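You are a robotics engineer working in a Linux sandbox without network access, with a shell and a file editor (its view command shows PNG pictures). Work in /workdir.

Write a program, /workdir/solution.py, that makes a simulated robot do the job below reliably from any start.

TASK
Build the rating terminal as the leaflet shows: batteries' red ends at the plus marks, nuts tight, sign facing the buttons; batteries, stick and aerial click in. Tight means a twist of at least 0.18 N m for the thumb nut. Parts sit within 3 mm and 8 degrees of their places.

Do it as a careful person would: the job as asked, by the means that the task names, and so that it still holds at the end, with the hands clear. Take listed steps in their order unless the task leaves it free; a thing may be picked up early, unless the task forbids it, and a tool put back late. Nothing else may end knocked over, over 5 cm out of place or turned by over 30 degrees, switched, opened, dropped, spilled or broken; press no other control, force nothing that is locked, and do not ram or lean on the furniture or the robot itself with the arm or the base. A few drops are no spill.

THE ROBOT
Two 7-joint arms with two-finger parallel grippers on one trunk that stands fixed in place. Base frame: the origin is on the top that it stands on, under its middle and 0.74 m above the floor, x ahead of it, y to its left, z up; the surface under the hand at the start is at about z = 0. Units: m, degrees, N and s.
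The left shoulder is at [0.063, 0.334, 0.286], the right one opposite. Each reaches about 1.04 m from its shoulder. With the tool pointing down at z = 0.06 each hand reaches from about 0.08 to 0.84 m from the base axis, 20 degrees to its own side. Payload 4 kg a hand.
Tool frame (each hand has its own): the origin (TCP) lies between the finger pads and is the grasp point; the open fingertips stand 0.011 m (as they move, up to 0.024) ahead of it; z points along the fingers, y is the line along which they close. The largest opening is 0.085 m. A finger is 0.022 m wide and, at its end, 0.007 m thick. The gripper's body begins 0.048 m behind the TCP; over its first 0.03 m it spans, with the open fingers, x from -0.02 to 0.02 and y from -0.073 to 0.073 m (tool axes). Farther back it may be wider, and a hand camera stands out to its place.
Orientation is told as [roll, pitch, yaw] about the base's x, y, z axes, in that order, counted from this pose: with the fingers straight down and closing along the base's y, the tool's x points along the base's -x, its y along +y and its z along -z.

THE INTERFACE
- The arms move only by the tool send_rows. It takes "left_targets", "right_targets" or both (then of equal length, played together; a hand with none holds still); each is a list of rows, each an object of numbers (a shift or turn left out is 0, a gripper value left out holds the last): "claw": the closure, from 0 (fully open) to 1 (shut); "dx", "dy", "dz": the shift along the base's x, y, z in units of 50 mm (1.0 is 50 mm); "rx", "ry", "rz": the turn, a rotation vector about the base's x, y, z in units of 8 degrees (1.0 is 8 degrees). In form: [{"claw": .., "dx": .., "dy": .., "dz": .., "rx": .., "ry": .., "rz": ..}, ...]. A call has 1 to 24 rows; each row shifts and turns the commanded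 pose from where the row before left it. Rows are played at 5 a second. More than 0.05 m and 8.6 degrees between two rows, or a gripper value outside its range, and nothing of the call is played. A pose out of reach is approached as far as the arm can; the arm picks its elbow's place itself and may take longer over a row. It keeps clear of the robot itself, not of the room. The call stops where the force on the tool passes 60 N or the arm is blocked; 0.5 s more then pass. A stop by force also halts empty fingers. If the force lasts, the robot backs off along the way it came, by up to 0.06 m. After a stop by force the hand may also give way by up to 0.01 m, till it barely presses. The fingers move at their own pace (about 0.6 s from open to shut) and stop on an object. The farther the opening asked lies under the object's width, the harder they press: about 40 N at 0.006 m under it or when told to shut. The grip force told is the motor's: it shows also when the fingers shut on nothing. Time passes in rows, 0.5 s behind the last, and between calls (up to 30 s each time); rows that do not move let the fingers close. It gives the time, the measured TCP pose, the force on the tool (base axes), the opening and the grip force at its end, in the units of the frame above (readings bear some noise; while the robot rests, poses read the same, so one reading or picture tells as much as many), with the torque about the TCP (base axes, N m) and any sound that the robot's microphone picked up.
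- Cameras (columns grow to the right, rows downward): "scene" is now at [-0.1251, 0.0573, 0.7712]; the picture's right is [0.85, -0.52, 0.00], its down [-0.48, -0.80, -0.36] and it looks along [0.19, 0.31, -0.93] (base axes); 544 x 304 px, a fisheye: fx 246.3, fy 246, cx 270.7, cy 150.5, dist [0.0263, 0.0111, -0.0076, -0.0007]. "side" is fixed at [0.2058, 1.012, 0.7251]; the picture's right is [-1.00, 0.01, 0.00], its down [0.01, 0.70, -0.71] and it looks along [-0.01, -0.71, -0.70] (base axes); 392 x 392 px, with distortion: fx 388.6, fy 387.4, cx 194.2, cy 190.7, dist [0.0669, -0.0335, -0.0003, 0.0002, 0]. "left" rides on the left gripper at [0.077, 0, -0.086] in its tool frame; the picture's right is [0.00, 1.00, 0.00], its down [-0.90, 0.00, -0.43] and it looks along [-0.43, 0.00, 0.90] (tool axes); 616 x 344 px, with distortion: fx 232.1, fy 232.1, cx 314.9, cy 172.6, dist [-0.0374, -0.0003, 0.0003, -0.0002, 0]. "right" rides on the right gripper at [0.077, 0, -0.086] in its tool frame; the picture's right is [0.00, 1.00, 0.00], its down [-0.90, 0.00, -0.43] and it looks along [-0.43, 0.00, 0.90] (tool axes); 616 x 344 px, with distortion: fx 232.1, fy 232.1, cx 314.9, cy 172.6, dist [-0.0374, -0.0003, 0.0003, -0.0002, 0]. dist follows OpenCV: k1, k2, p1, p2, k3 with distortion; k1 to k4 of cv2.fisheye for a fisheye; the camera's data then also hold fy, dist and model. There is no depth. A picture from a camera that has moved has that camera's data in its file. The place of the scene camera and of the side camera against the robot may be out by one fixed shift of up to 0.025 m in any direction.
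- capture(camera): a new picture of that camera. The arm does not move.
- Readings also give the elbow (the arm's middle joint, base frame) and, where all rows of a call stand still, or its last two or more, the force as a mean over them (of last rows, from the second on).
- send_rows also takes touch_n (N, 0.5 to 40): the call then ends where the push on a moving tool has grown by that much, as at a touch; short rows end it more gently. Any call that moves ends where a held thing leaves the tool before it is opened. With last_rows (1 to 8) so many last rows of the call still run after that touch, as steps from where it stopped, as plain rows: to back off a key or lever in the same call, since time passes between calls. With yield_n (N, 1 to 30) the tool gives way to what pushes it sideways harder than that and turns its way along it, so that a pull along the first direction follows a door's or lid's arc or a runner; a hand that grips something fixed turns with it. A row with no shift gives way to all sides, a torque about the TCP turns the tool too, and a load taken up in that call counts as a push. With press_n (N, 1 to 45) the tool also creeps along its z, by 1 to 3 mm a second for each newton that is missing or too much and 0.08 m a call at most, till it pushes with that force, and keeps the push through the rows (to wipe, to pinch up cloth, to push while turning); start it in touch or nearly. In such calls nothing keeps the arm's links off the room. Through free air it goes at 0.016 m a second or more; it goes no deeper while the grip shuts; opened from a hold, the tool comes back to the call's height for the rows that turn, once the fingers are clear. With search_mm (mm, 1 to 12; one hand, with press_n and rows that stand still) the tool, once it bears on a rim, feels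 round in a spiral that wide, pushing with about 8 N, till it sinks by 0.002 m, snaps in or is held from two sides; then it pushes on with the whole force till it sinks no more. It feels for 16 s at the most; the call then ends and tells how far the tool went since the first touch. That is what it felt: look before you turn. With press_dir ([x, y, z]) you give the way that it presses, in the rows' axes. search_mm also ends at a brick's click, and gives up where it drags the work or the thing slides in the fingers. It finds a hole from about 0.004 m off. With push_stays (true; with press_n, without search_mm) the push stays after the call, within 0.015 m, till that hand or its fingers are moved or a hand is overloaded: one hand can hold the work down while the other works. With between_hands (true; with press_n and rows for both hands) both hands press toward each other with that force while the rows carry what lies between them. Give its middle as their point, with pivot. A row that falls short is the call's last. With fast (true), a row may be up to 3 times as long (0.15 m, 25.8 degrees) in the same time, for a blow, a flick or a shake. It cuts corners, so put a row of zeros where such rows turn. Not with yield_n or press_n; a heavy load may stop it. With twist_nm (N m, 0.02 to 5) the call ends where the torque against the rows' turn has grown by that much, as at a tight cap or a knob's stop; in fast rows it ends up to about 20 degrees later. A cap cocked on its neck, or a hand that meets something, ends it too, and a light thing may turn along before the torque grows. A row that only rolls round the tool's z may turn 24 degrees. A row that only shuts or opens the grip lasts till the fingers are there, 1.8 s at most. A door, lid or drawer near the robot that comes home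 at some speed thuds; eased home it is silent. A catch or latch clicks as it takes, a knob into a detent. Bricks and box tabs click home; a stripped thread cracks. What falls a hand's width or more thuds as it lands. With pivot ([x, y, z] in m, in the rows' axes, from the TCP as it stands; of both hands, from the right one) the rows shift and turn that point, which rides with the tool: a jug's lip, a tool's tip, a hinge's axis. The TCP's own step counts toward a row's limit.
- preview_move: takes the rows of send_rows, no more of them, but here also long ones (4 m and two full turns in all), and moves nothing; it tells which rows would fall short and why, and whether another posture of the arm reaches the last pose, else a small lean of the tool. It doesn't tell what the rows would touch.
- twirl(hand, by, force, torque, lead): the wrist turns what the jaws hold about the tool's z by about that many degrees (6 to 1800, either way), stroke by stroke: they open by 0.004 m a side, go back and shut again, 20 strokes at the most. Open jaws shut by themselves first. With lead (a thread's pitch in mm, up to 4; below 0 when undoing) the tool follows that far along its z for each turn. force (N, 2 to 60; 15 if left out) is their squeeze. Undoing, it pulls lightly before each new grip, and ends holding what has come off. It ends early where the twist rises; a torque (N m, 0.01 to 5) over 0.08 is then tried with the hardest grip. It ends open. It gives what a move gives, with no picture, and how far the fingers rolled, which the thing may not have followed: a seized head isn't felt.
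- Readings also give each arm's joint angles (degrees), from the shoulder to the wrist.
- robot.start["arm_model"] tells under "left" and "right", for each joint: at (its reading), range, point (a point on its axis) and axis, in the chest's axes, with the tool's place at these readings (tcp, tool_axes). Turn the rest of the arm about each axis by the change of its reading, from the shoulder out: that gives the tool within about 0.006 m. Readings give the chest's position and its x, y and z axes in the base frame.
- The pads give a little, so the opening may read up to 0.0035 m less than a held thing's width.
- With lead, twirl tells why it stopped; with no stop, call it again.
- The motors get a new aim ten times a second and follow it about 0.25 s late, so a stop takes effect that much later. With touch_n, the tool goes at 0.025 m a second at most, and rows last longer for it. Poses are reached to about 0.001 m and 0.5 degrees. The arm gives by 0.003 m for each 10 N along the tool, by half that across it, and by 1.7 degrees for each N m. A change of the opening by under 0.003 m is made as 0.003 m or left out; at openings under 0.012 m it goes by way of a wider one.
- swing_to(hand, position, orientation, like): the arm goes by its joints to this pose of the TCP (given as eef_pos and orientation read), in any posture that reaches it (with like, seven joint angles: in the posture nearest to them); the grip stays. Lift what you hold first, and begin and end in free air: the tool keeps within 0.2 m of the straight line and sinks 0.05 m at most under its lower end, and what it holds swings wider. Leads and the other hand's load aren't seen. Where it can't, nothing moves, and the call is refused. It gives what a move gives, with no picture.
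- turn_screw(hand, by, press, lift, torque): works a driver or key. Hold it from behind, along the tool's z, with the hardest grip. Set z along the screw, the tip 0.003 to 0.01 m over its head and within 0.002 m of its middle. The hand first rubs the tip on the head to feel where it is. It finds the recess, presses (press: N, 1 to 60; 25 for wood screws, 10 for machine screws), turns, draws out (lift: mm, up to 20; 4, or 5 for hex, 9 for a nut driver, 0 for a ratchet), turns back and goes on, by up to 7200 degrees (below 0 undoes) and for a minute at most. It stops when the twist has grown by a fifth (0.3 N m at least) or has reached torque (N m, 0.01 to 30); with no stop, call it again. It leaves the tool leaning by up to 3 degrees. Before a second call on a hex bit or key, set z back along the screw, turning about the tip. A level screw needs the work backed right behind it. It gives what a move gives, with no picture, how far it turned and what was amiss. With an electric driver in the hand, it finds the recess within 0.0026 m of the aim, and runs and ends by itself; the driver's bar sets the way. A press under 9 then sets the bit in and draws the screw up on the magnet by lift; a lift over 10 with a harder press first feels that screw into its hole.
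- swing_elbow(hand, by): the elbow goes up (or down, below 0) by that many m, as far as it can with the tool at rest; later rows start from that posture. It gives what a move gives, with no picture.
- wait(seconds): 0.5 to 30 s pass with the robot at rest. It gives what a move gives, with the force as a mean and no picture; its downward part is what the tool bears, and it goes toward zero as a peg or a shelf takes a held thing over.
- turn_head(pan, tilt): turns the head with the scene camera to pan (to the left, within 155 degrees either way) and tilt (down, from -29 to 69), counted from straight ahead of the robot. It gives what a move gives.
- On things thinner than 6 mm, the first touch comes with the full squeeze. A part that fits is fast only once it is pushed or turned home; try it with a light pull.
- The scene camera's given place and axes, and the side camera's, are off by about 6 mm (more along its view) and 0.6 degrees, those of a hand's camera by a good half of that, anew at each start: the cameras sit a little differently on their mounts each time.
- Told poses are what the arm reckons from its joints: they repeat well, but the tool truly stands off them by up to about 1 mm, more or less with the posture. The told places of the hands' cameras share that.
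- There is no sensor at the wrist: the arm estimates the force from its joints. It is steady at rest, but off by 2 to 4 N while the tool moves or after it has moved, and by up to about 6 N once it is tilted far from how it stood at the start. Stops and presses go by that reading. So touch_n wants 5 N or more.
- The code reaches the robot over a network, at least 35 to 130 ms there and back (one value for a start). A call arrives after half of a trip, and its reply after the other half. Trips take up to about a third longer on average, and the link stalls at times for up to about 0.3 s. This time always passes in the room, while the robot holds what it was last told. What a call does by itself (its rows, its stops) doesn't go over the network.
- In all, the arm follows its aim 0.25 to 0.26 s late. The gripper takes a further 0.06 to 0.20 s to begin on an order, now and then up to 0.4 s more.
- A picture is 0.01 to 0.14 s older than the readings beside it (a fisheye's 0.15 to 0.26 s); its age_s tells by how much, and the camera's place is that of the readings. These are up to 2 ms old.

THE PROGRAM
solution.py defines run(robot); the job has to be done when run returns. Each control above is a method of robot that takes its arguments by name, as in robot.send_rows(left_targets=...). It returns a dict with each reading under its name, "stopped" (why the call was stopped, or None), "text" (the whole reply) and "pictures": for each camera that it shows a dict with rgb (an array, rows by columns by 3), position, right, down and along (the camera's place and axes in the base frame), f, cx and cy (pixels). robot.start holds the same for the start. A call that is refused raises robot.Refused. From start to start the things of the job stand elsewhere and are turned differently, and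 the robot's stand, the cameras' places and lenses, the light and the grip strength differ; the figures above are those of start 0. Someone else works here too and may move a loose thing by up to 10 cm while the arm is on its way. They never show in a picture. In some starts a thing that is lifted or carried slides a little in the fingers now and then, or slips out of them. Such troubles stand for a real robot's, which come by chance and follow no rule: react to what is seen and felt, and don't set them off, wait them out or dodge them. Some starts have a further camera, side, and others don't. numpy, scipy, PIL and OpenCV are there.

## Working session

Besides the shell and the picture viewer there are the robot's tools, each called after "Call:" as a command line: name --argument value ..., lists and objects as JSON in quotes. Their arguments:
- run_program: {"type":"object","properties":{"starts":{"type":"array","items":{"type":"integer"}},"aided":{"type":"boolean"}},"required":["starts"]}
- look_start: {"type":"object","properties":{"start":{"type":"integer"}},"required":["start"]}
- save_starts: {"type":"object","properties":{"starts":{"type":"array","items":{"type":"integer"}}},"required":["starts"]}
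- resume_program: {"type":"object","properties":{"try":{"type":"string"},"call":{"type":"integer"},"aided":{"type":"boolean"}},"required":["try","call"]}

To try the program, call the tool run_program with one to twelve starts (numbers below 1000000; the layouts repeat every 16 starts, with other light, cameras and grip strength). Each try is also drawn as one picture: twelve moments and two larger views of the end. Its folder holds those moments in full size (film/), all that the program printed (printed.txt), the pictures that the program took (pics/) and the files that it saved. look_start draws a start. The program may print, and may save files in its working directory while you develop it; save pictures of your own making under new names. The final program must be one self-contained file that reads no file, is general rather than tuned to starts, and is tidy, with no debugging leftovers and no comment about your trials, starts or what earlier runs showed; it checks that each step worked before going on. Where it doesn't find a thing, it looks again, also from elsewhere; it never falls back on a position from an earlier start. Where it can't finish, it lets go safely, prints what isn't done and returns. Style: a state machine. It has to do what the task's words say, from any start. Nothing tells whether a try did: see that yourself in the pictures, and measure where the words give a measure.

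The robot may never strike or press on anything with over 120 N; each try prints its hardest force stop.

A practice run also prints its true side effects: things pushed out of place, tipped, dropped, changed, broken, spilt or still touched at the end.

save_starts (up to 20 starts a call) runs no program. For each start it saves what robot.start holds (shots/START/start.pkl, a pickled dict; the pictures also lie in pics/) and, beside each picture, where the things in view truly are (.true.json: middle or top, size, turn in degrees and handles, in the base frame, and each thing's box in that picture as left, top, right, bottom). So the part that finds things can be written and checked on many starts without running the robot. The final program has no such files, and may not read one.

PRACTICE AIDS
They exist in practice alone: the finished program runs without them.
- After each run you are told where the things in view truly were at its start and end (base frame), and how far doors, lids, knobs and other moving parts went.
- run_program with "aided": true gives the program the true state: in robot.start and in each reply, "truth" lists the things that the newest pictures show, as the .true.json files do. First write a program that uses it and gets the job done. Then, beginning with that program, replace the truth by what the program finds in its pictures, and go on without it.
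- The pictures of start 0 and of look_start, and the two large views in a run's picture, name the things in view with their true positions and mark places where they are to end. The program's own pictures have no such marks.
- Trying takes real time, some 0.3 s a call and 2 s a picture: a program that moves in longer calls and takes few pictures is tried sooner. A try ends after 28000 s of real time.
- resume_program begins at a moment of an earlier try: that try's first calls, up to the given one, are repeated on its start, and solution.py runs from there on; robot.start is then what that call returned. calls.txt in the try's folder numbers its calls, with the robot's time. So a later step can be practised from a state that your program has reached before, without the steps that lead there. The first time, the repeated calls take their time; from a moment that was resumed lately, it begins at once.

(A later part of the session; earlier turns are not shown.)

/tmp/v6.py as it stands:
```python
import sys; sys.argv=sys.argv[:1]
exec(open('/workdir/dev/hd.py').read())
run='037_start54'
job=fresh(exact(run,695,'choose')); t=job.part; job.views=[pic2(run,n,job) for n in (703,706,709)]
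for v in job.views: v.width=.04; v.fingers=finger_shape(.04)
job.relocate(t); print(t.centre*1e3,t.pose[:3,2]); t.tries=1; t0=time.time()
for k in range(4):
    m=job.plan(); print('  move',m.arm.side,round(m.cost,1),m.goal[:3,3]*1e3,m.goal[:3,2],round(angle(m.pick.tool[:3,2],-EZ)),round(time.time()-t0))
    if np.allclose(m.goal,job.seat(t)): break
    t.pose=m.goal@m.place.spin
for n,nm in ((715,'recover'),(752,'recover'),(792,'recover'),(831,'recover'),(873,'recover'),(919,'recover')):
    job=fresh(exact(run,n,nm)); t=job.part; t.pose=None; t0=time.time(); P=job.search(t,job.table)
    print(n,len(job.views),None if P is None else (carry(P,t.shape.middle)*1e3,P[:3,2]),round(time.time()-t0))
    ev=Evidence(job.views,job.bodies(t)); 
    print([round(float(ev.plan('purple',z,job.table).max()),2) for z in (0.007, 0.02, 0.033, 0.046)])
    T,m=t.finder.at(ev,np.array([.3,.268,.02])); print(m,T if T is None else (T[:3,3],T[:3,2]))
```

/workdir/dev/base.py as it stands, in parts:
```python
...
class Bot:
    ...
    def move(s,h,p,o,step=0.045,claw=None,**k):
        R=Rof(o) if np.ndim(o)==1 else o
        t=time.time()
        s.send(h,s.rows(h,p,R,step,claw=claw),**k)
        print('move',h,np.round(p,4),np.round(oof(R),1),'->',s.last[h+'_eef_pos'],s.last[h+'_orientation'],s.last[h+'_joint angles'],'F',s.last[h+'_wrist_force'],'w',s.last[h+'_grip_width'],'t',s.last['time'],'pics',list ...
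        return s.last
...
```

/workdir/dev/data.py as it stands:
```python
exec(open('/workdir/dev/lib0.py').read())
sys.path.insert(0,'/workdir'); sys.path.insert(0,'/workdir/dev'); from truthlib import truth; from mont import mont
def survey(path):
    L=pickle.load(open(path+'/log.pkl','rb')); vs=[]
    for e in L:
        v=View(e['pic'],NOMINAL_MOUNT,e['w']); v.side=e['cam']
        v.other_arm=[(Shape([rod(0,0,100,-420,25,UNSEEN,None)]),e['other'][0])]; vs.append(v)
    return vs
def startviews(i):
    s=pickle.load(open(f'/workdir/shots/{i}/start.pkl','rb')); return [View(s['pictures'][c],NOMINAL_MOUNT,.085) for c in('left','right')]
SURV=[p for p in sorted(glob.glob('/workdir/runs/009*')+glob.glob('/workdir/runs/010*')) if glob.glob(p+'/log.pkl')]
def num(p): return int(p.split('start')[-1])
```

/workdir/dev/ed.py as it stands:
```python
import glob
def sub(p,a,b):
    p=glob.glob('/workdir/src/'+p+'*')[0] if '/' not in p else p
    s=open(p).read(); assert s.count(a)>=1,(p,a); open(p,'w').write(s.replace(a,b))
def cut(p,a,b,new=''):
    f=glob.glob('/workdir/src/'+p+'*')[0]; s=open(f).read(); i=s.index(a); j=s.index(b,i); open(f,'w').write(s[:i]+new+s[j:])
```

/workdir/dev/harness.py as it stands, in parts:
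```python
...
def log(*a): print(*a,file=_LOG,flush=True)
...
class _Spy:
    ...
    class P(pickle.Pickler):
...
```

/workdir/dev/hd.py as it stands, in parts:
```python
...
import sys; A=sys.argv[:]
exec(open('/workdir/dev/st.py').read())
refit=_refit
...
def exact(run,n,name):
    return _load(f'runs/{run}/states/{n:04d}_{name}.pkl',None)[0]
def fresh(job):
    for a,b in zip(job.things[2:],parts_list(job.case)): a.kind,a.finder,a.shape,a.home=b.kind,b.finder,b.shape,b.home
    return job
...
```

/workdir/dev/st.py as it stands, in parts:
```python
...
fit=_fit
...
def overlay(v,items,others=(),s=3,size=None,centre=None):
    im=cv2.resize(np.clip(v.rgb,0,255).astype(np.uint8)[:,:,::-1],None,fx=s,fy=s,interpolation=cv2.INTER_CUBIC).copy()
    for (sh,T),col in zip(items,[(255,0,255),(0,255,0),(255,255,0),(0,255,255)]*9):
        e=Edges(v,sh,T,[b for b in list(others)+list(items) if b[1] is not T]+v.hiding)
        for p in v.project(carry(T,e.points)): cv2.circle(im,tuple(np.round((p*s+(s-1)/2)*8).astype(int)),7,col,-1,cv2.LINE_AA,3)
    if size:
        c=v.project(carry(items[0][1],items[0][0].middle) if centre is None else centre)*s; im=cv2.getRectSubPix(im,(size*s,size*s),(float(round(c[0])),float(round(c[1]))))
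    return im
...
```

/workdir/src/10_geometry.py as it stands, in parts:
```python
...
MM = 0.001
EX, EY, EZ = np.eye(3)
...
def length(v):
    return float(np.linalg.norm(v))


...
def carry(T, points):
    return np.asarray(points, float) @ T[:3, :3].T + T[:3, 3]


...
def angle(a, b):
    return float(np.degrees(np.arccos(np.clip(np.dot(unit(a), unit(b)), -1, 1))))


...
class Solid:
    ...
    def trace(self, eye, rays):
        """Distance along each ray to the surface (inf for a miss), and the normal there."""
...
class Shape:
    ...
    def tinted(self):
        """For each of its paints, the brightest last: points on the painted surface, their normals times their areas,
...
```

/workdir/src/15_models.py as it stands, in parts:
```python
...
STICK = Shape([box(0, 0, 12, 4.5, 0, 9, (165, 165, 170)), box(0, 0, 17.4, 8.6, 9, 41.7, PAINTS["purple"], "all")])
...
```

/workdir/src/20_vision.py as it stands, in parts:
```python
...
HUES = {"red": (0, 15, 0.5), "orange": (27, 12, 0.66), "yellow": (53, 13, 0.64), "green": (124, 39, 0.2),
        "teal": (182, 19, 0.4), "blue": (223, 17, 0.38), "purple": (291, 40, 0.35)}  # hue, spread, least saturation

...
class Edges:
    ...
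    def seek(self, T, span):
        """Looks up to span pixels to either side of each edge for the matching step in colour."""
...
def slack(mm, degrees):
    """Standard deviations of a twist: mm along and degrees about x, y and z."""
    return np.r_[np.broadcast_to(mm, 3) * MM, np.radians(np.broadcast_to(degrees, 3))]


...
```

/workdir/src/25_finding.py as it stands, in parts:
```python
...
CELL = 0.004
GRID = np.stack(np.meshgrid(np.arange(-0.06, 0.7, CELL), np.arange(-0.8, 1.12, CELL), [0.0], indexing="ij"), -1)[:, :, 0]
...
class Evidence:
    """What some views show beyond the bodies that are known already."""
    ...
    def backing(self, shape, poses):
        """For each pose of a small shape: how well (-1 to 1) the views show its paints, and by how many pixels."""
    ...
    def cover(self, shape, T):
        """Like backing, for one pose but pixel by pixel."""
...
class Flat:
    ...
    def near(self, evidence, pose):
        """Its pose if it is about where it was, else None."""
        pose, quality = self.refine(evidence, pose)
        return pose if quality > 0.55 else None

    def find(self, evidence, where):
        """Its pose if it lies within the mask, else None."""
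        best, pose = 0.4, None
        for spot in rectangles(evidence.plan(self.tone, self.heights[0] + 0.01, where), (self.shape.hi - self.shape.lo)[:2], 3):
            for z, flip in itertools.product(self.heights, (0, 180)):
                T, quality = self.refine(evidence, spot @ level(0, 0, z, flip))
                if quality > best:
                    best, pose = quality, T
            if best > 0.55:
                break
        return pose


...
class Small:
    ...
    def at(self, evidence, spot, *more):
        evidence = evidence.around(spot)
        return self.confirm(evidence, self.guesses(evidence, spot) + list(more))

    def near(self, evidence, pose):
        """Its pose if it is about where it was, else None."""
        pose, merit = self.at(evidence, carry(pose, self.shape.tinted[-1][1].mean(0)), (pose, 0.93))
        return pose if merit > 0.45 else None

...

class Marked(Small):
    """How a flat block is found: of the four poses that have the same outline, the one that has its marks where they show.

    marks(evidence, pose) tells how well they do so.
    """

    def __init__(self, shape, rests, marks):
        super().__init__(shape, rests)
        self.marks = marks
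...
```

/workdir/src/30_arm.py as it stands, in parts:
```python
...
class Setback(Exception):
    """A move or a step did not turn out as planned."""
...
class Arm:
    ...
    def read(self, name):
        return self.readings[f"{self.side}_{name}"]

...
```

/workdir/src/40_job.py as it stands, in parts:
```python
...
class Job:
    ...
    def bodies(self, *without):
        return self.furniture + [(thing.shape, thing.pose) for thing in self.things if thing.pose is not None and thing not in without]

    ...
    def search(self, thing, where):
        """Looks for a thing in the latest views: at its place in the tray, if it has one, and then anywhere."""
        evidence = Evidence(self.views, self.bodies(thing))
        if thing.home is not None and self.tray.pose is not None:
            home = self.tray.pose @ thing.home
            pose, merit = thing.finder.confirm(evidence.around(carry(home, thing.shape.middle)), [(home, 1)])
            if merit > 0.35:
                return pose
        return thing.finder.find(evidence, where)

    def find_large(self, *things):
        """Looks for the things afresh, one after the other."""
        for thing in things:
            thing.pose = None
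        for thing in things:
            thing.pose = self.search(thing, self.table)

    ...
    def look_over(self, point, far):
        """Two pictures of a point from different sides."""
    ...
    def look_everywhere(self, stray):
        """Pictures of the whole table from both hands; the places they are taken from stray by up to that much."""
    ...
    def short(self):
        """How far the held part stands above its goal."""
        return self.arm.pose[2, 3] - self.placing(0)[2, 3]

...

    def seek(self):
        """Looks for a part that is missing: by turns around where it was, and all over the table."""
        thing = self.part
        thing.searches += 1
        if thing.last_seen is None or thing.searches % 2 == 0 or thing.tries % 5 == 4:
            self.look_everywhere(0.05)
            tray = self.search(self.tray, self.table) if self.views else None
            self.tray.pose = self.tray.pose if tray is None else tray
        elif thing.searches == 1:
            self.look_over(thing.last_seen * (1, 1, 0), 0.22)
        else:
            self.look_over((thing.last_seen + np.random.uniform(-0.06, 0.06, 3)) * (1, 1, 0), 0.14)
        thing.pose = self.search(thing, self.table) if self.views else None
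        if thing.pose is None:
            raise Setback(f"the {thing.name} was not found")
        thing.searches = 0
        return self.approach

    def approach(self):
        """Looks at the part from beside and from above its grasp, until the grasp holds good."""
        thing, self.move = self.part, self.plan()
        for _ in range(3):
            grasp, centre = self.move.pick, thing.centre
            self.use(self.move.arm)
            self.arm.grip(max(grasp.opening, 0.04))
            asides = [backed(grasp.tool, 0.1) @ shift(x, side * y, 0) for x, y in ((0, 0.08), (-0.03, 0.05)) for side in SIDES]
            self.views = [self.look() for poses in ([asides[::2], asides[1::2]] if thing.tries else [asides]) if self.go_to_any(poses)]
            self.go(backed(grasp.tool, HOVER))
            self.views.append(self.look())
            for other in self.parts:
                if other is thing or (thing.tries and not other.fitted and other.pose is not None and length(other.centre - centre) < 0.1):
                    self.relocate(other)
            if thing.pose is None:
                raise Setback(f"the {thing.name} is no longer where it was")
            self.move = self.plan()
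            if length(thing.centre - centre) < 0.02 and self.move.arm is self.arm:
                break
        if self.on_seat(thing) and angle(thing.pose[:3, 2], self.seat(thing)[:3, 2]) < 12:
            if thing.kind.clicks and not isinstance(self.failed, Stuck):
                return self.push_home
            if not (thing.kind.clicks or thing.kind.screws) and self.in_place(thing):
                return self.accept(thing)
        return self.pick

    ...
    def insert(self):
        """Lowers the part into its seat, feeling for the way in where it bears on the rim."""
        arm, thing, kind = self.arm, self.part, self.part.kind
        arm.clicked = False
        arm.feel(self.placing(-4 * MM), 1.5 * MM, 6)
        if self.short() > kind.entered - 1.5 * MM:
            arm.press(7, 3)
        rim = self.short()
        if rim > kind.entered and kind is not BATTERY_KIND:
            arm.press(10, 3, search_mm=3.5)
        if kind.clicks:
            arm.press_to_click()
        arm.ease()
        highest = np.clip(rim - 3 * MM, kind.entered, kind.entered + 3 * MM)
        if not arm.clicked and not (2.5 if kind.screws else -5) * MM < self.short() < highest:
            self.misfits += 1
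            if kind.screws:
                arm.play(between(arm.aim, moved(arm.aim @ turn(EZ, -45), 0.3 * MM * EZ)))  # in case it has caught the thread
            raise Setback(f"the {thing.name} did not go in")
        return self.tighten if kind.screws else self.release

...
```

```bash
cd /workdir; sed -i 's/"purple": (291, 40, 0.35)/"purple": (297, 47, 0.3)/' src/20_vision.py; python3 /tmp/v6.py > /tmp/o6.txt 2>&1 & cat > /tmp/v11.py <<'E'
import sys; sys.argv=sys.argv[:1]
exec(open('/workdir/dev/hd.py').read())
for d in sorted(glob.glob('runs/03[2-7]_start*')):
    run=os.path.basename(d)
    L=open(d+'/log.txt').read().split('\n'); name=None
    for l in L:
        if ' approach ' in l or ' seek ' in l: name=l.split('] ')[1].split(' ',1)[1].strip()
        if '] pick' in l and name=='memory stick':
            n=int(l[1:].split()[0]); job=fresh(exact(run,n,'pick')); t=job.part; P=t.pose; t.pose=None
            Q=job.search(t,job.table)
            if Q is None: print(run,n,'NONE'); continue
            dd=length(carry(Q,(0,0,.025))-carry(P,(0,0,.025)))*1e3; a=angle(P[:3,2],Q[:3,2])
            if dd>1.5 or a>4: print(run,n,round(dd,1),round(a),'tip',round(angle(P[:3,2],EZ)),flush=True)
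E
time python3 /tmp/v11.py; cat /tmp/o6.txt
```

```text
033_start19 660 0.8 180 tip 90
033_start19 891 8.9 2 tip 1
033_start20 737 0.4 180 tip 90
034_start21 710 9.2 1 tip 1
034_start24 820 1.6 1 tip 89
034_start24 847 1.7 1 tip 89
034_start24 1098 1.6 1 tip 91
037_start54 674 3.3 179 tip 92
[300.6  268.81  20.85] [-0. -0. -1.]
  move left 12.5 [168.   -16.85   8.7 ] [0. 1. 0.] 45 3
  move right 8.1 [300. 268.   0.] [0. 0. 1.] 45 5
  move right 0.9 [269.32  -8.22  39.  ] [0. 0. 1.] 0 5
715 2 None 0
[0.64, 0.36, 0.16, 0.0]
0 None
752 8 None 1
[0.51, 0.3, 0.0, 0.0]
0 None
792 8 None 1
[0.72, 0.54, 0.15, 0.0]
0 None
831 8 None 1
[0.63, 0.43, 0.0, 0.0]
0 None
873 8 None 1
[0.61, 0.46, 0.06, 0.0]
0 None
919 8 None 1
[0.66, 0.44, 0.0, 0.0]
0 None
real	1m41.838s
user	1m55.304s
sys	0m0.730s
```

```bash
cd /workdir; cat > /tmp/e5.py <<'E'
exec(open('/workdir/dev/ed.py').read())
f=glob.glob('/workdir/src/25*')[0]; s=open(f).read(); i=s.index('''    def find(self, evidence, where):
        """Its pose if it lies within the mask, else None."""
        tone, points'''); j=s.index('class Marked')
s=s[:i]+'''    def spots(self, evidence, where):
        """The places within the mask that show its paint, the likeliest first."""
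        tone, points = self.shape.tinted[-1][:2]
        thinnest, middling, _ = np.sort(np.ptp(points, axis=0))
        size = int(np.clip(0.7 * min(middling, 3 * thinnest) / CELL, 2, 5))
        heights = (0.007, 0.02, 0.033, 0.046)
        plans = np.array([cv2.blur(plan - ~where, (size, size)) * (1 + cv2.GaussianBlur(plan.clip(0), (0, 0), 0.3 * middling / CELL))
                          for plan in (evidence.plan(tone, z, where) for z in heights)])
        for _ in range(6):
            k, i, j = np.unravel_index(plans.argmax(), plans.shape)
            if plans[k, i, j] > 0:
                yield GRID[i, j] + heights[k] * EZ
            plans[:, max(i - 4, 0):i + 5, max(j - 4, 0):j + 5] = -1

    def find(self, evidence, where):
        """Its pose if it lies within the mask, else None."""
        pose, best = None, 0.35
        for spot in self.spots(evidence, where):
            T, merit = self.at(evidence, spot)
            if merit > best:
                pose, best = T, merit
            if best > 0.6:
                break
        return pose


'''+s[j:]
open(f,'w').write(s)
cut('40','    def seek(self):','    def approach(self):','''    def seek(self):
        """Looks for a part that is missing: by turns around where it was and all over the table, then closely at any trace."""
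        thing = self.part
        thing.searches += 1
        if thing.last_seen is None or thing.searches % 2 == 0 or thing.tries % 5 == 4:
            self.look_everywhere(0.05)
            tray = self.search(self.tray, self.table) if self.views else None
            self.tray.pose = self.tray.pose if tray is None else tray
        elif thing.searches == 1:
            self.look_over(thing.last_seen * (1, 1, 0), 0.22)
        else:
            self.look_over((thing.last_seen + np.random.uniform(-0.06, 0.06, 3)) * (1, 1, 0), 0.14)
        thing.pose = self.search(thing, self.table) if self.views else None
        if thing.pose is None and self.views and isinstance(thing.finder, Small):
            traces = list(thing.finder.spots(Evidence(self.views, self.bodies()), self.table))
            if traces:
                self.look_over(traces[(thing.searches - 1) // 2 % len(traces)], 0.12)
                thing.pose = self.search(thing, self.table) if self.views else None
        if thing.pose is None:
            raise Setback(f"the {thing.name} was not found")
        thing.searches = 0
        return self.approach

''')
sub('40','''        evidence = Evidence(self.views, self.bodies(thing))
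        if thing.home''','''        if not self.views:
            return None
        evidence = Evidence(self.views, self.bodies(thing))
        if thing.home''')
sub('40','self.search(self.tray, self.table) if self.views else None','self.search(self.tray, self.table)')
sub('40','self.search(thing, self.table) if self.views else None','self.search(thing, self.table)')
E
python3 /tmp/e5.py; cat > /tmp/v12.py <<'E'
import sys; sys.argv=sys.argv[:1]
exec(open('/workdir/dev/hd.py').read().replace("exec(open('/workdir/dev/st.py').read())","exec(open('/workdir/dev/st.py').read().replace('/workdir/src/',os.environ['SRC']+'/'))").replace("import sys;","import sys,os;"))
for run,n in (('033_start19',891),('034_start21',710)):
    job=fresh(exact(run,n,'pick')); t=job.part; P=t.pose; ev=Evidence(job.views,job.bodies(t)); N=t.finder.near(ev,P); t.pose=None; Q=job.search(t,job.table)
    print(P[:3,3]*1e3,N[:3,3]*1e3,Q[:3,3]*1e3,len(job.views),[ev.cover(STICK,T) for T in (P,Q)])
E
SRC=/tmp/src_bak8 python3 /tmp/v12.py;  SRC=/workdir/src python3 /tmp/v12.py
```

```text
[295.23 471.81  38.23] [299.52 471.66  46.35] [299.53 471.66  46.35] 2 [(np.float64(0.702954508840651), np.float32(758.4879)), (np.float64(0.5966748823871963), np.float32(712.4298))]
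[375.66  13.22  12.19] [372.27  15.81   9.18] [372.76  16.08   3.9 ] 2 [(np.float64(0.45474602657459157), np.float32(528.8696)), (np.float64(0.4871037923021033), np.float32(508.04926))]
[295.23 471.81  38.23] [299.52 471.66  46.35] [299.53 471.66  46.35] 2 [(np.float64(0.7713683007269463), np.float32(832.3064)), (np.float64(0.679607142156093), np.float32(811.4509))]
[375.66  13.22  12.19] [375.58  13.34  12.22] [372.76  16.08   3.9 ] 2 [(np.float64(0.5869084995364897), np.float32(682.5746)), (np.float64(0.6098139498629255), np.float32(636.03595))]
```

```bash
cd /workdir; cat > /tmp/v12.py <<'E'
import sys; sys.argv=sys.argv[:1]
exec(open('/workdir/dev/hd.py').read())
ims=[]
for run,n in (('033_start19',891),):
    job=fresh(exact(run,n,'pick')); t=job.part; P=t.pose; ev=Evidence(job.views,job.bodies(t)); N=t.finder.near(ev,P)
    for T in (P,N):
        T2,q=fit(job.views,STICK,T,ev.known,slack((4, 4, 0.8), (1.5, 1.5, 8)), (4, 3, 3, 2, 2, 1.5)); print(T2[:3,3]*1e3,q,ev.cover(STICK,T2),ev.backing(STICK,T[None]))
        ims+=[overlay(v,[(STICK,T2)],job.bodies(t),s=4,size=80,centre=carry(P,STICK.middle)) for v in job.views]
cv2.imwrite('/tmp/a.png',np.hstack(ims))
E
python3 /tmp/v12.py
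```

```text
[294.94 472.19  38.39] 0.5615860968664294 (np.float64(0.8045700338869076), np.float32(831.9254)) (array([0.77]), array([786.31]))
[299.7  471.57  46.58] 0.8161135584655582 (np.float64(0.66449706627378), np.float32(803.37695)) (array([0.71]), array([802.85]))
```

View /tmp/a.png

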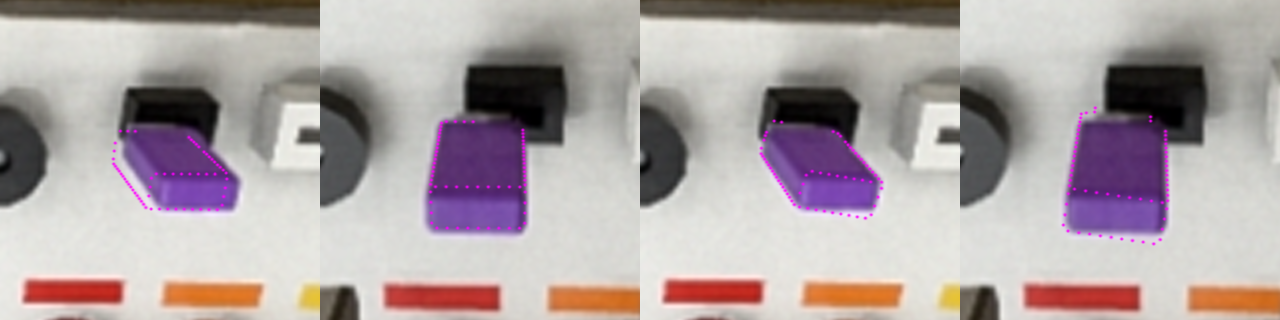

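```bash
cd /workdir; cat > /tmp/g2.py <<'E'
import glob,re
for d in sorted(glob.glob('runs/0[23]?_start*')):
    try: L=open(d+'/log.txt').read().split('\n')
    except: continue
    name=None
    for i,l in enumerate(L):
        if '] approach' in l: name=l.split('approach')[1].strip()
        if '] insert' in l and name in('battery','memory stick','aerial'):
            j=next((k for k in range(i+1,len(L)) if L[k].startswith('[')),None)
            if j is None: continue
            blk=' '.join(L[i:j])
            if 'heard' not in blk and 'release' in L[j] and "45" in blk:
                nxt=[x.split('] ')[1].strip()[:42] if x.startswith('[') else x.strip()[:50] for x in L[j:j+60] if x.startswith('[') or 'SETBACK' in x or 'heard' in x][:5]
                print(d[5:],name,nxt)
E
python3 /tmp/g2.py; sed -n '/def press_to_click/,/^$/p;/def ease/,/^$/p' src/30_arm.py
```

```text
029_start3 battery ['release   short -0.9', 'approach battery', 'pick  [290.33 457.23  20.79', '!! SETBACK the fingers met something on the way to', 'recover']
031_start17 aerial ['release   short -3.3', 'approach aerial', 'push_home', '!! SETBACK the aerial does not click in', 'recover']
031_start38 battery ['release   short 3.8', 'approach battery', 'pick  [273.42  -7.39  17.32', '!! SETBACK the fingers met something on the way to', 'recover']
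033_start19 memory stick ['release   short 0.4', 'approach memory stick', 'push_home', '!! SETBACK the memory stick does not click in', 'recover']
033_start20 battery ['release   short -1.1', 'approach battery', 'pick  [350.95 320.13  17.03', "#181 294.2 l 7 {'touch_n': 9} z 49.1 F [-1.6, -2.2", '!! SETBACK the fingers met something on the way to']
034_start24 memory stick ['release   short 2.9', '#906 1584.2 l 1 {} z 141.2 F [0.7, 2.1, 0.3] w 0.0', '!! SETBACK forced drop', 'recover', 'seek memory stick']
034_start24 memory stick ['release   short 5.0', '!! SETBACK forced drop', 'recover', 'seek memory stick', 'approach memory stick']
034_start24 aerial ['release   short 1.4', '!! SETBACK forced drop', 'recover', 'seek aerial', 'approach aerial']
034_start24 aerial ['release   short 0.1', '!! SETBACK forced drop', 'recover', 'seek aerial', 'approach aerial']
037_start50 battery ['release   short 5.2', 'approach battery', '!! SETBACK no grasp takes the battery further', 'recover', 'draw_out']
037_start51 memory stick ['release   short 3.5', 'approach memory stick', 'pick  [252.91 466.54  38.28', 'set_down', 'approach memory stick']
037_start53 memory stick ['release   short -1.6', 'approach memory stick', 'pick  [139.6  101.55   4.3', 'set_down', 'approach memory stick']
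037_start54 memory stick ['release   short -3.9', 'approach memory stick', 'pick  [282.49 -33.69  50.88', 'set_down', 'approach memory stick']
    def press_to_click(self):
        """Presses ever harder until something clicks, and eases off."""
        for newtons in (25, 36, 45):
            if not self.clicked:
                self.press(newtons)
        for _ in range(4):
            if not self.clicked and self.force[2] < 51:
                self.play([moved(self.aim, -MM * EZ)])
        self.aim = self.pose
        self.ease()

    def ease(self):
        """Takes the push off what the hand bears on."""
        for _ in range(6):
            if self.force[2] < 6:
                break
            self.play([moved(self.aim, (self.force[2] - 2) / 3 * MM * EZ)])
            self.aim = self.pose
```

```bash
cd /workdir; cat > /tmp/e6.py <<'E'
exec(open('/workdir/dev/ed.py').read())
sub('40','''        if not arm.clicked and not (2.5 if kind.screws else -5) * MM < self.short() < highest:
''','''        click_due = kind.clicks and not self.move.hold.frail and self.misfits < 2
        if not arm.clicked and (click_due or not (2.5 if kind.screws else -5) * MM < self.short() < highest):
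''')
E
python3 /tmp/e6.py; cat dev/mk.sh; dev/mk.sh; cat src/30_arm.py
```

```text
#!/bin/bash
# usage: mk.sh [RESUME path] [STOP expr] [VERBOSE]
cd /workdir; cat src/[0-4]*.py dev/harness.py > solution.py
R=${1:+$(realpath $1)}
echo "RESUME='$R'; VERBOSE=${3:-0}; STOP=lambda job,state: ${2:-False}; DROP=lambda job: ${DROP:-False}; ONLY=${ONLY:-()}" >> solution.py
[ -n "$EXTRA" ] && cat $EXTRA >> solution.py
python -m py_compile solution.py && rm -rf __pycache__


# --------------------------------------------------------------------------- the arms

UPPER_ARM, FOREARM, WRIST = 0.4208, 0.3143, 0.3095


class Setback(Exception):
    """A move or a step did not turn out as planned."""


class NoWay(Setback):
    """An arm cannot get to where it should go."""


class NoGrasp(Setback):
    """No grasp fits around a part where it lies."""


class Stuck(Setback):
    """A part stands in its seat but does not go home."""


def pointing(position, yaw, pitch=0):
    """A tool pose that points down, turned by yaw and pitched about its closing axis."""
    return level(*position, yaw) @ frame(TOOL_DOWN) @ turn(EY, pitch)


def heading(T):
    """A tool's orientation as its yaw (degrees) and the rotation vector that tips it from upright."""
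    attitude = Rotation.from_matrix(T[:3, :3] @ TOOL_DOWN)
    yaw = np.degrees(2 * np.arctan2(*attitude.as_quat()[2:]))
    return yaw, (Rotation.from_euler("z", -yaw, degrees=True) * attitude).as_rotvec()


def between(A, B, step=0.04, degrees=8.0):
    """Poses on the straight way from A (left out) to B."""
    far, turned = apart(A, B)
    count = max(1, int(np.ceil(max(far / step, turned / degrees) - 1e-6)))
    spin = to_twist(inverse(A) @ B)[3:]
    return [moved(A @ from_twist(np.r_[0, 0, 0, spin * t]), (B[:3, 3] - A[:3, 3]) * t) for t in np.arange(1, count + 1) / count]


def row(A, B):
    step = (B[:3, 3] - A[:3, 3]) / 0.05
    spin = Rotation.from_matrix(B[:3, :3] @ A[:3, :3].T).as_rotvec(degrees=True) / 8
    return dict(zip(("dx", "dy", "dz", "rx", "ry", "rz"), np.r_[step, spin].tolist()))


def arch(start, goal, height, bulge, spin, timing):
    """A way that rises to height, crosses over with a bulge away from the robot and sinks to the goal.

    It turns by spin degrees; timing is the share of the crossing at which it does so, or None for all along.
    """
    (yaw, tipped), (_, tipped_at_goal) = heading(start), heading(goal)
    a, b = (np.r_[T[:2, 3], max(T[2, 3], height)] for T in (start, goal))
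    keys = np.array([(0, 0), (1, 1)] if timing is None else [(0, 0), (timing, 0), (timing, 1), (1, 1)], float)
    sway = np.degrees(length(tipped_at_goal - tipped))
    poses = [start]
    for first, last in zip(keys, keys[1:]):
        crossed, turned = last - first
        count = int(np.ceil(max(crossed * (length(b - a) + 2 * bulge) / 0.036, np.hypot(turned * spin, crossed * sway) / 7.6)))
        for t, u in np.linspace(first, last, count + 1):
            attitude = turn(EZ, yaw + u * spin) @ from_twist(np.r_[0, 0, 0, tipped + t * (tipped_at_goal - tipped)])
            poses.append(moved(attitude @ frame(TOOL_DOWN), a + t * (b - a) + np.sin(np.pi * t) * bulge * EX))
    way = [start]
    for pose in poses[1:] + [goal]:
        if np.abs(pose - way[-1]).max() > 1e-5:
            way += between(way[-1], pose, 0.045, 8.3)
    return way


class Linkage:
    """An arm's chain of joints. It foresees the postures that a way leads to: the arm follows with the least motion."""

    def __init__(self, model, chest):
        self.points = np.vstack([model["point"], model["tcp"]]) + chest
        self.axes, self.at, self.attitude = unit(model["axis"]), np.array(model["at"]), np.array(model["tool_axes"]).T
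        self.ends = np.minimum(np.abs(model["range"]).max(1), (180, 180, 120, 180, 120, 180, 180))

    def chain(self, postures):
        """For rows of joint angles: the places of the joints and the TCP, the tool's attitude, and the Jacobian."""
        own = Rotation.from_rotvec(((postures - self.at).T[..., None] * self.axes[:, None]).reshape(-1, 3), degrees=True)
        turns = np.array(list(itertools.accumulate(own.as_matrix().reshape(7, -1, 3, 3), np.matmul)))
        links = np.einsum("knij,kj->nki", turns, np.diff(self.points, axis=0))
        points = self.points[0] + np.pad(links.cumsum(1), ((0, 0), (1, 0), (0, 0)))
        hinges = np.einsum("knij,kj->nki", turns, self.axes)
        jacobian = np.concatenate([np.cross(hinges, points[:, -1:] - points[:, :-1]), hinges], 2).swapaxes(1, 2)
        return points, turns[-1] @ self.attitude, jacobian

    def toward(self, postures, pose):
        points, attitudes, J = self.chain(postures)
        miss = np.c_[pose[:3, 3] - points[:, -1], Rotation.from_matrix(pose[:3, :3] @ attitudes.swapaxes(1, 2)).as_rotvec()]
        motion = J.swapaxes(1, 2) @ np.linalg.solve(J @ J.swapaxes(1, 2) + 1e-5 * np.eye(6), miss[..., None])
        return postures + np.degrees(motion[..., 0])

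    def swivels(self, posture, pose, count):
        """Postures that keep the tool at its pose, in order: count small steps to either side of the given one."""
        found = collections.deque([np.array(posture)])
        for side, add in ((-1, found.appendleft), (1, found.append)):
            posture = found[-1]
            free = side * np.linalg.svd(self.chain(posture[None])[2][0])[2][-1]
            for _ in range(count):
                onward = np.linalg.svd(self.chain(posture[None])[2][0])[2][-1]
                free = onward * np.sign(onward @ free)
                posture = self.toward(posture[None] + 6 * free, pose)[0]
                add(posture)
        return np.array(found)

    def unease(self, postures, bodies):
        """For each posture: how near it is to the joints' ends or its elbow to a body (1 is too near), and how askew it is."""
        elbows = self.chain(postures)[0][:, 3]
        gaps = np.min([shape.gap(carry(inverse(T), elbows)) for shape, T in bodies], 0)
        spare = np.delete(self.ends - np.abs(postures), 3, 1).min(1)
        return np.maximum(np.maximum((0.13 - gaps) / 0.065, (30 - spare) / 28), 0), np.abs(postures[:, 2]) / 55


class Arm:
    """One arm with its gripper and hand camera. Poses are corrected by what that camera has shown."""

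    def __init__(self, robot, readings, side):
        self.robot, self.readings, self.side = robot, readings, side
        self.sign = 1 if side == "left" else -1
        self.shoulder = np.array([0.06, 0.33 * self.sign, 0.2858])
        self.linkage = Linkage(readings["arm_model"][side], readings["chest position"])
        self.mount, self.offset, self.bias = NOMINAL_MOUNT, np.zeros(3), np.zeros(3)
        self.aim = self.parking = self.pose
        self.other, self.clicked, self.barred = None, False, []

    def read(self, name):
        return self.readings[f"{self.side}_{name}"]

    @property
    def pose(self):
        attitude = Rotation.from_euler("xyz", self.read("orientation"), degrees=True).as_matrix()
        return frame(attitude @ TOOL_DOWN, self.read("eef_pos") + self.bias)

    @property
    def width(self):
        return float(np.clip(self.read("grip_width"), 0, FULL_OPENING + 0.0003))

    @property
    def force(self):
        return np.array(self.read("wrist_force"))

    @property
    def bodies(self):
        """Rough stand-ins for the hand and the elbow, as seen by the other arm."""
        hand = Shape([rod(0, 0, 100, -420, 25, UNSEEN, None)])
        return [(hand, self.pose), (Shape([rod(0, 0, 70, -70, 70, UNSEEN, None)]), frame(None, self.read("elbow")))]

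    def postures(self, poses):
        """For each pose: how far the wrist is from the shoulder, how it is bent, how the hand is rolled and the forearm twisted."""
        poses = np.asarray(poses)
        fingers = poses[:, :3, 2]
        wrist = poses[:, :3, 3] - WRIST * fingers - self.shoulder
        span = lengths(wrist)
        sag = np.arccos(np.clip((span ** 2 + FOREARM ** 2 - UPPER_ARM ** 2) / (2 * span * FOREARM), -1, 1))
        slope = (np.arcsin(wrist[:, 2] / span) - sag)[:, None]
        forearm = np.cos(slope) * unit(wrist * (1, 1, 0)) + np.sin(slope) * EZ
        hinge = np.cross(forearm, fingers)
        bend = np.arctan2(lengths(hinge), (forearm * fingers).sum(1))
        roll = np.arctan2((hinge * poses[:, :3, 0]).sum(1), -(hinge * poses[:, :3, 1]).sum(1))
        twist = np.arccos(np.clip((unit(hinge) * unit(np.cross(EZ, wrist))).sum(1), -1, 1))
        return span, np.degrees(bend), np.degrees(roll), np.degrees(twist)

    def strain(self, poses):
        """For each pose: 0 if it is reached with ease, more near the arm's limits, infinite beyond them."""
        span, bend, roll, twist = self.postures(poses)
        nearness = np.stack([(0.275 - span) / 0.03, (span - 0.69) / 0.032, (bend - 100) / 12, (20 - bend) / 17,
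                             (np.abs(roll) - 135) / 38, (twist - 45) / 45])
        return np.where(nearness.max(0) > 1, np.inf, (np.maximum(nearness, 0) ** 2).sum(0))

    def crowded(self, poses):
        """For each pose: what it costs that it is near the other hand's parking place, or like one that there was no way to."""
        gaps = np.min([lengths((poses[:, :3, 3] - back * poses[:, :3, 2] - self.other.parking[:3, 3])[:, :2]) for back in (0, WRIST)], 0)
        alike = sum((lengths((poses - T)[:, :3, 3]) < 0.09) & (np.abs(poses - T)[:, :3, :3].max((1, 2)) < 0.4) for T in self.barred)
        return np.where(gaps < 0.21, np.inf, (np.maximum(0.3 - gaps, 0) / 0.05) ** 2) + 3 * alike

    def take(self, reply):
        self.readings.update({name: value for name, value in reply.items() if name != "pictures"})
        self.clicked |= any(line.startswith("heard") and ("snap" in line or "click" in line) for line in reply["text"].splitlines())
        return reply["stopped"]

    def rows(self, poses):
        return [row(A, B) for A, B in zip([self.aim] + poses, poses)]

    def play(self, poses, **options):
        """Runs through the poses; gives the reason if the robot stopped short of the last."""
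        for first in range(0, len(poses), 24):
            part = poses[first:first + 24]
            stopped = self.take(self.robot.send_rows(**{f"{self.side}_targets": self.rows(part)}, **options))
            self.aim = self.pose if stopped or "press_n" in options else part[-1]
            if stopped:
                return stopped
        return None

    def follow(self, way):
        """Goes a way through free air, and makes up for a shortfall at its end."""
        for _ in range(3):
            stopped = self.play(way)
            far, turned = apart(self.pose, way[-1])
            if not stopped and far < 2.5 * MM and turned < 1.5:
                return
            self.aim = self.pose
            if stopped or far > 0.04 or length(self.force) > 12:
                break
            way = between(self.aim, way[-1])
        if not stopped or "blocked" in stopped:
            self.barred.append(way[-1])
        raise Setback(stopped) if stopped else NoWay(f"the {self.side} arm fell short")

    def line(self, goal, step=0.03):
        self.follow(between(self.aim, goal, step))

    def feel(self, goal, step, newtons):
        """Goes slowly toward the goal; tells whether the hand met something."""
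        return bool(self.play(between(self.aim, goal, step), touch_n=newtons))

    def skim(self, width):
        """Feels for the table, and takes the height at which the closing fingertips will touch it at that opening."""
        self.feel(moved(self.aim, -0.012 * EZ), MM, 6)
        self.line(moved(self.aim, (fingertip(self.width) - fingertip(width)) * self.aim[2, 2] * EZ))

    def press(self, newtons, rows=5, **options):
        self.play([self.aim] * rows, press_n=newtons, press_dir=[0, 0, -1], **options)

    def press_to_click(self):
        """Presses ever harder until something clicks, and eases off."""
        for newtons in (25, 36, 45):
            if not self.clicked:
                self.press(newtons)
        for _ in range(4):
            if not self.clicked and self.force[2] < 51:
                self.play([moved(self.aim, -MM * EZ)])
        self.aim = self.pose
        self.ease()

    def ease(self):
        """Takes the push off what the hand bears on."""
        for _ in range(6):
            if self.force[2] < 6:
                break
            self.play([moved(self.aim, (self.force[2] - 2) / 3 * MM * EZ)])
            self.aim = self.pose

    def grip(self, width):
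        claw = float(np.clip(1 - width / FULL_OPENING, 0, 1))
        self.take(self.robot.send_rows(**{f"{self.side}_targets": [{"claw": claw}]}))

    def twirl(self, degrees, pitch, torque):
        """Screws what is between the fingers; gives how far they rolled, and the reason if they stopped short."""
        reply = self.robot.twirl(hand=self.side, by=float(degrees), force=25, torque=torque, lead=float(np.copysign(pitch, degrees)))
        stopped = self.take(reply)
        self.aim = self.pose
        return reply["fingers rolled"], stopped

    def wrench(self, degrees):
        """Turns what is between the fingers a little; gives the twist that it bore, by what letting go takes off."""
        opening, twists = self.width, []
        if self.read("joint angles")[-1] > 130:
            self.line(self.aim @ turn(EZ, -40))
        self.grip(0)
        self.play([self.aim @ turn(EZ, degrees)])
        for width in (0, opening):
            twists.append(self.read("torque")[2])
            self.grip(width)
        return np.mean(twists) - self.read("torque")[2]

    def swing(self, goal, posture):
        orientation = Rotation.from_matrix(goal[:3, :3] @ TOOL_DOWN).as_euler("xyz", degrees=True)
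        self.take(self.robot.swing_to(hand=self.side, position=(goal[:3, 3] - self.bias).tolist(),
                                      orientation=orientation.tolist(), like=np.array(posture, float).tolist()))
        self.aim = self.pose

    def untangle(self, goal):
        """Rises and goes to the goal by the joints, which brings them back from their ends."""
        self.play(between(self.aim, moved(self.aim, max(0, 0.28 - self.aim[2, 3]) * EZ), 0.03))
        self.swing(goal, (0, 10, 0, 100, 0, 70, 0))

    def look(self):
        reply = self.robot.capture(camera=self.side)
        self.take(reply)
        view = View(reply["pictures"][self.side], self.mount, self.width, self.offset)
        self.bias = self.bias + view.tool[:3, 3] - self.pose[:3, 3]
        self.aim = moved(self.aim, 0.6 * (view.tool[:3, 3] - self.aim[:3, 3]))
        return view

    def can_follow(self, way):
        """Asks the robot whether it can go this way without meeting itself."""
        stride = int(np.ceil(len(way) / 24))
        rows = self.rows(way[::-1][::stride][::-1])
        return "every row is in reach" in self.robot.preview_move(**{f"{self.side}_targets": rows})["text"]

    def ways(self, start, goal, balls, bodies):
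        """Ways from start to goal that the arm reaches and that keep clear of the bodies: the roomy and low ones first."""
        at_ends = clearance([start, goal], balls, bodies, 0.02) - 0.002
        rooms = [0.015, 0.002] + [at_ends] * (at_ends < 0.002)
        spin = wrap(heading(goal)[0] - heading(start)[0])
        for room, height, bulge, timing in itertools.product(rooms, (0, 0.11, 0.15, 0.2, 0.27, 0.36), (0, 0.07, 0.15), (None, 0.5, 0, 1)):
            if 0 < height < min(start[2, 3], goal[2, 3]):
                continue
            for degrees in (spin, spin - np.copysign(360, spin)):
                way, least = arch(start, goal, height, bulge, degrees, timing), min(room, at_ends)
                out_of_reach = np.isinf(self.strain(way))
                strays = out_of_reach[np.argmin(out_of_reach):].any()
                if strays or np.abs(np.diff(self.postures(way)[2])).max(initial=0) > 60 or clearance(way, balls, bodies, least) < least:
                    continue
                crossing = [pose for A, B in zip(way, way[1:]) for pose in between(A, B, 0.02, 5)
                            if all(length((pose - end)[:2, 3]) > 0.02 or apart(pose, end)[1] > 12 for end in (start, goal))]
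                if not crossing or clearance(crossing, balls, bodies, room) >= room:
                    yield way[1:] or way

    def set_elbow(self, way, bodies, now=24):
        """Swivels the elbow to where it will fare best along the way; tells whether it will do there."""
        pose, furniture = self.aim, [bodies[index] for index in unseen(bodies)]
        starts = self.linkage.swivels(self.read("joint angles"), pose, now)
        courses = np.array(list(itertools.accumulate(way, self.linkage.toward, initial=starts)))
        near, askew = (values.reshape(courses.shape[:2]) for values in self.linkage.unease(courses.reshape(-1, 7), furniture))
        on_the_swivel = np.r_[np.maximum.accumulate(near[0, now::-1])[:0:-1], np.maximum.accumulate(near[0, now:])]
        effort = np.abs(np.arange(len(starts)) - now)
        costs = 3 * near.max(0) ** 2 + (3 * near ** 2 + askew ** 2).mean(0) + askew[-1] ** 2 + 0.3 * (effort > 0) + 0.02 * effort
        costs[np.maximum(on_the_swivel, near.max(0)) > max(1, near[0, now] + 0.02)] = np.inf
        best = costs.argmin()
        if np.isinf(costs[best]):
            return False
        for index in np.linspace(now, best, 1 + (effort[best] + 3) // 4)[1:]:
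            self.swing(pose, starts[round(index)])
        return True

    def travel(self, goal, bodies, load=np.zeros((0, 4)), onward=()):
        """Goes to the goal through free air, provided that it could go on from there through `onward`."""
        balls = np.concatenate([hand_balls(round(self.width, 3)), load])
        for way in itertools.islice(self.ways(self.aim, goal, balls, bodies), 0, 13, 4):
            if self.set_elbow(way + list(onward), bodies) and self.can_follow(way + list(onward)):
                self.follow(way)
                return
        self.barred.append(goal)
        raise NoWay(f"the {self.side} arm has no way there")
```

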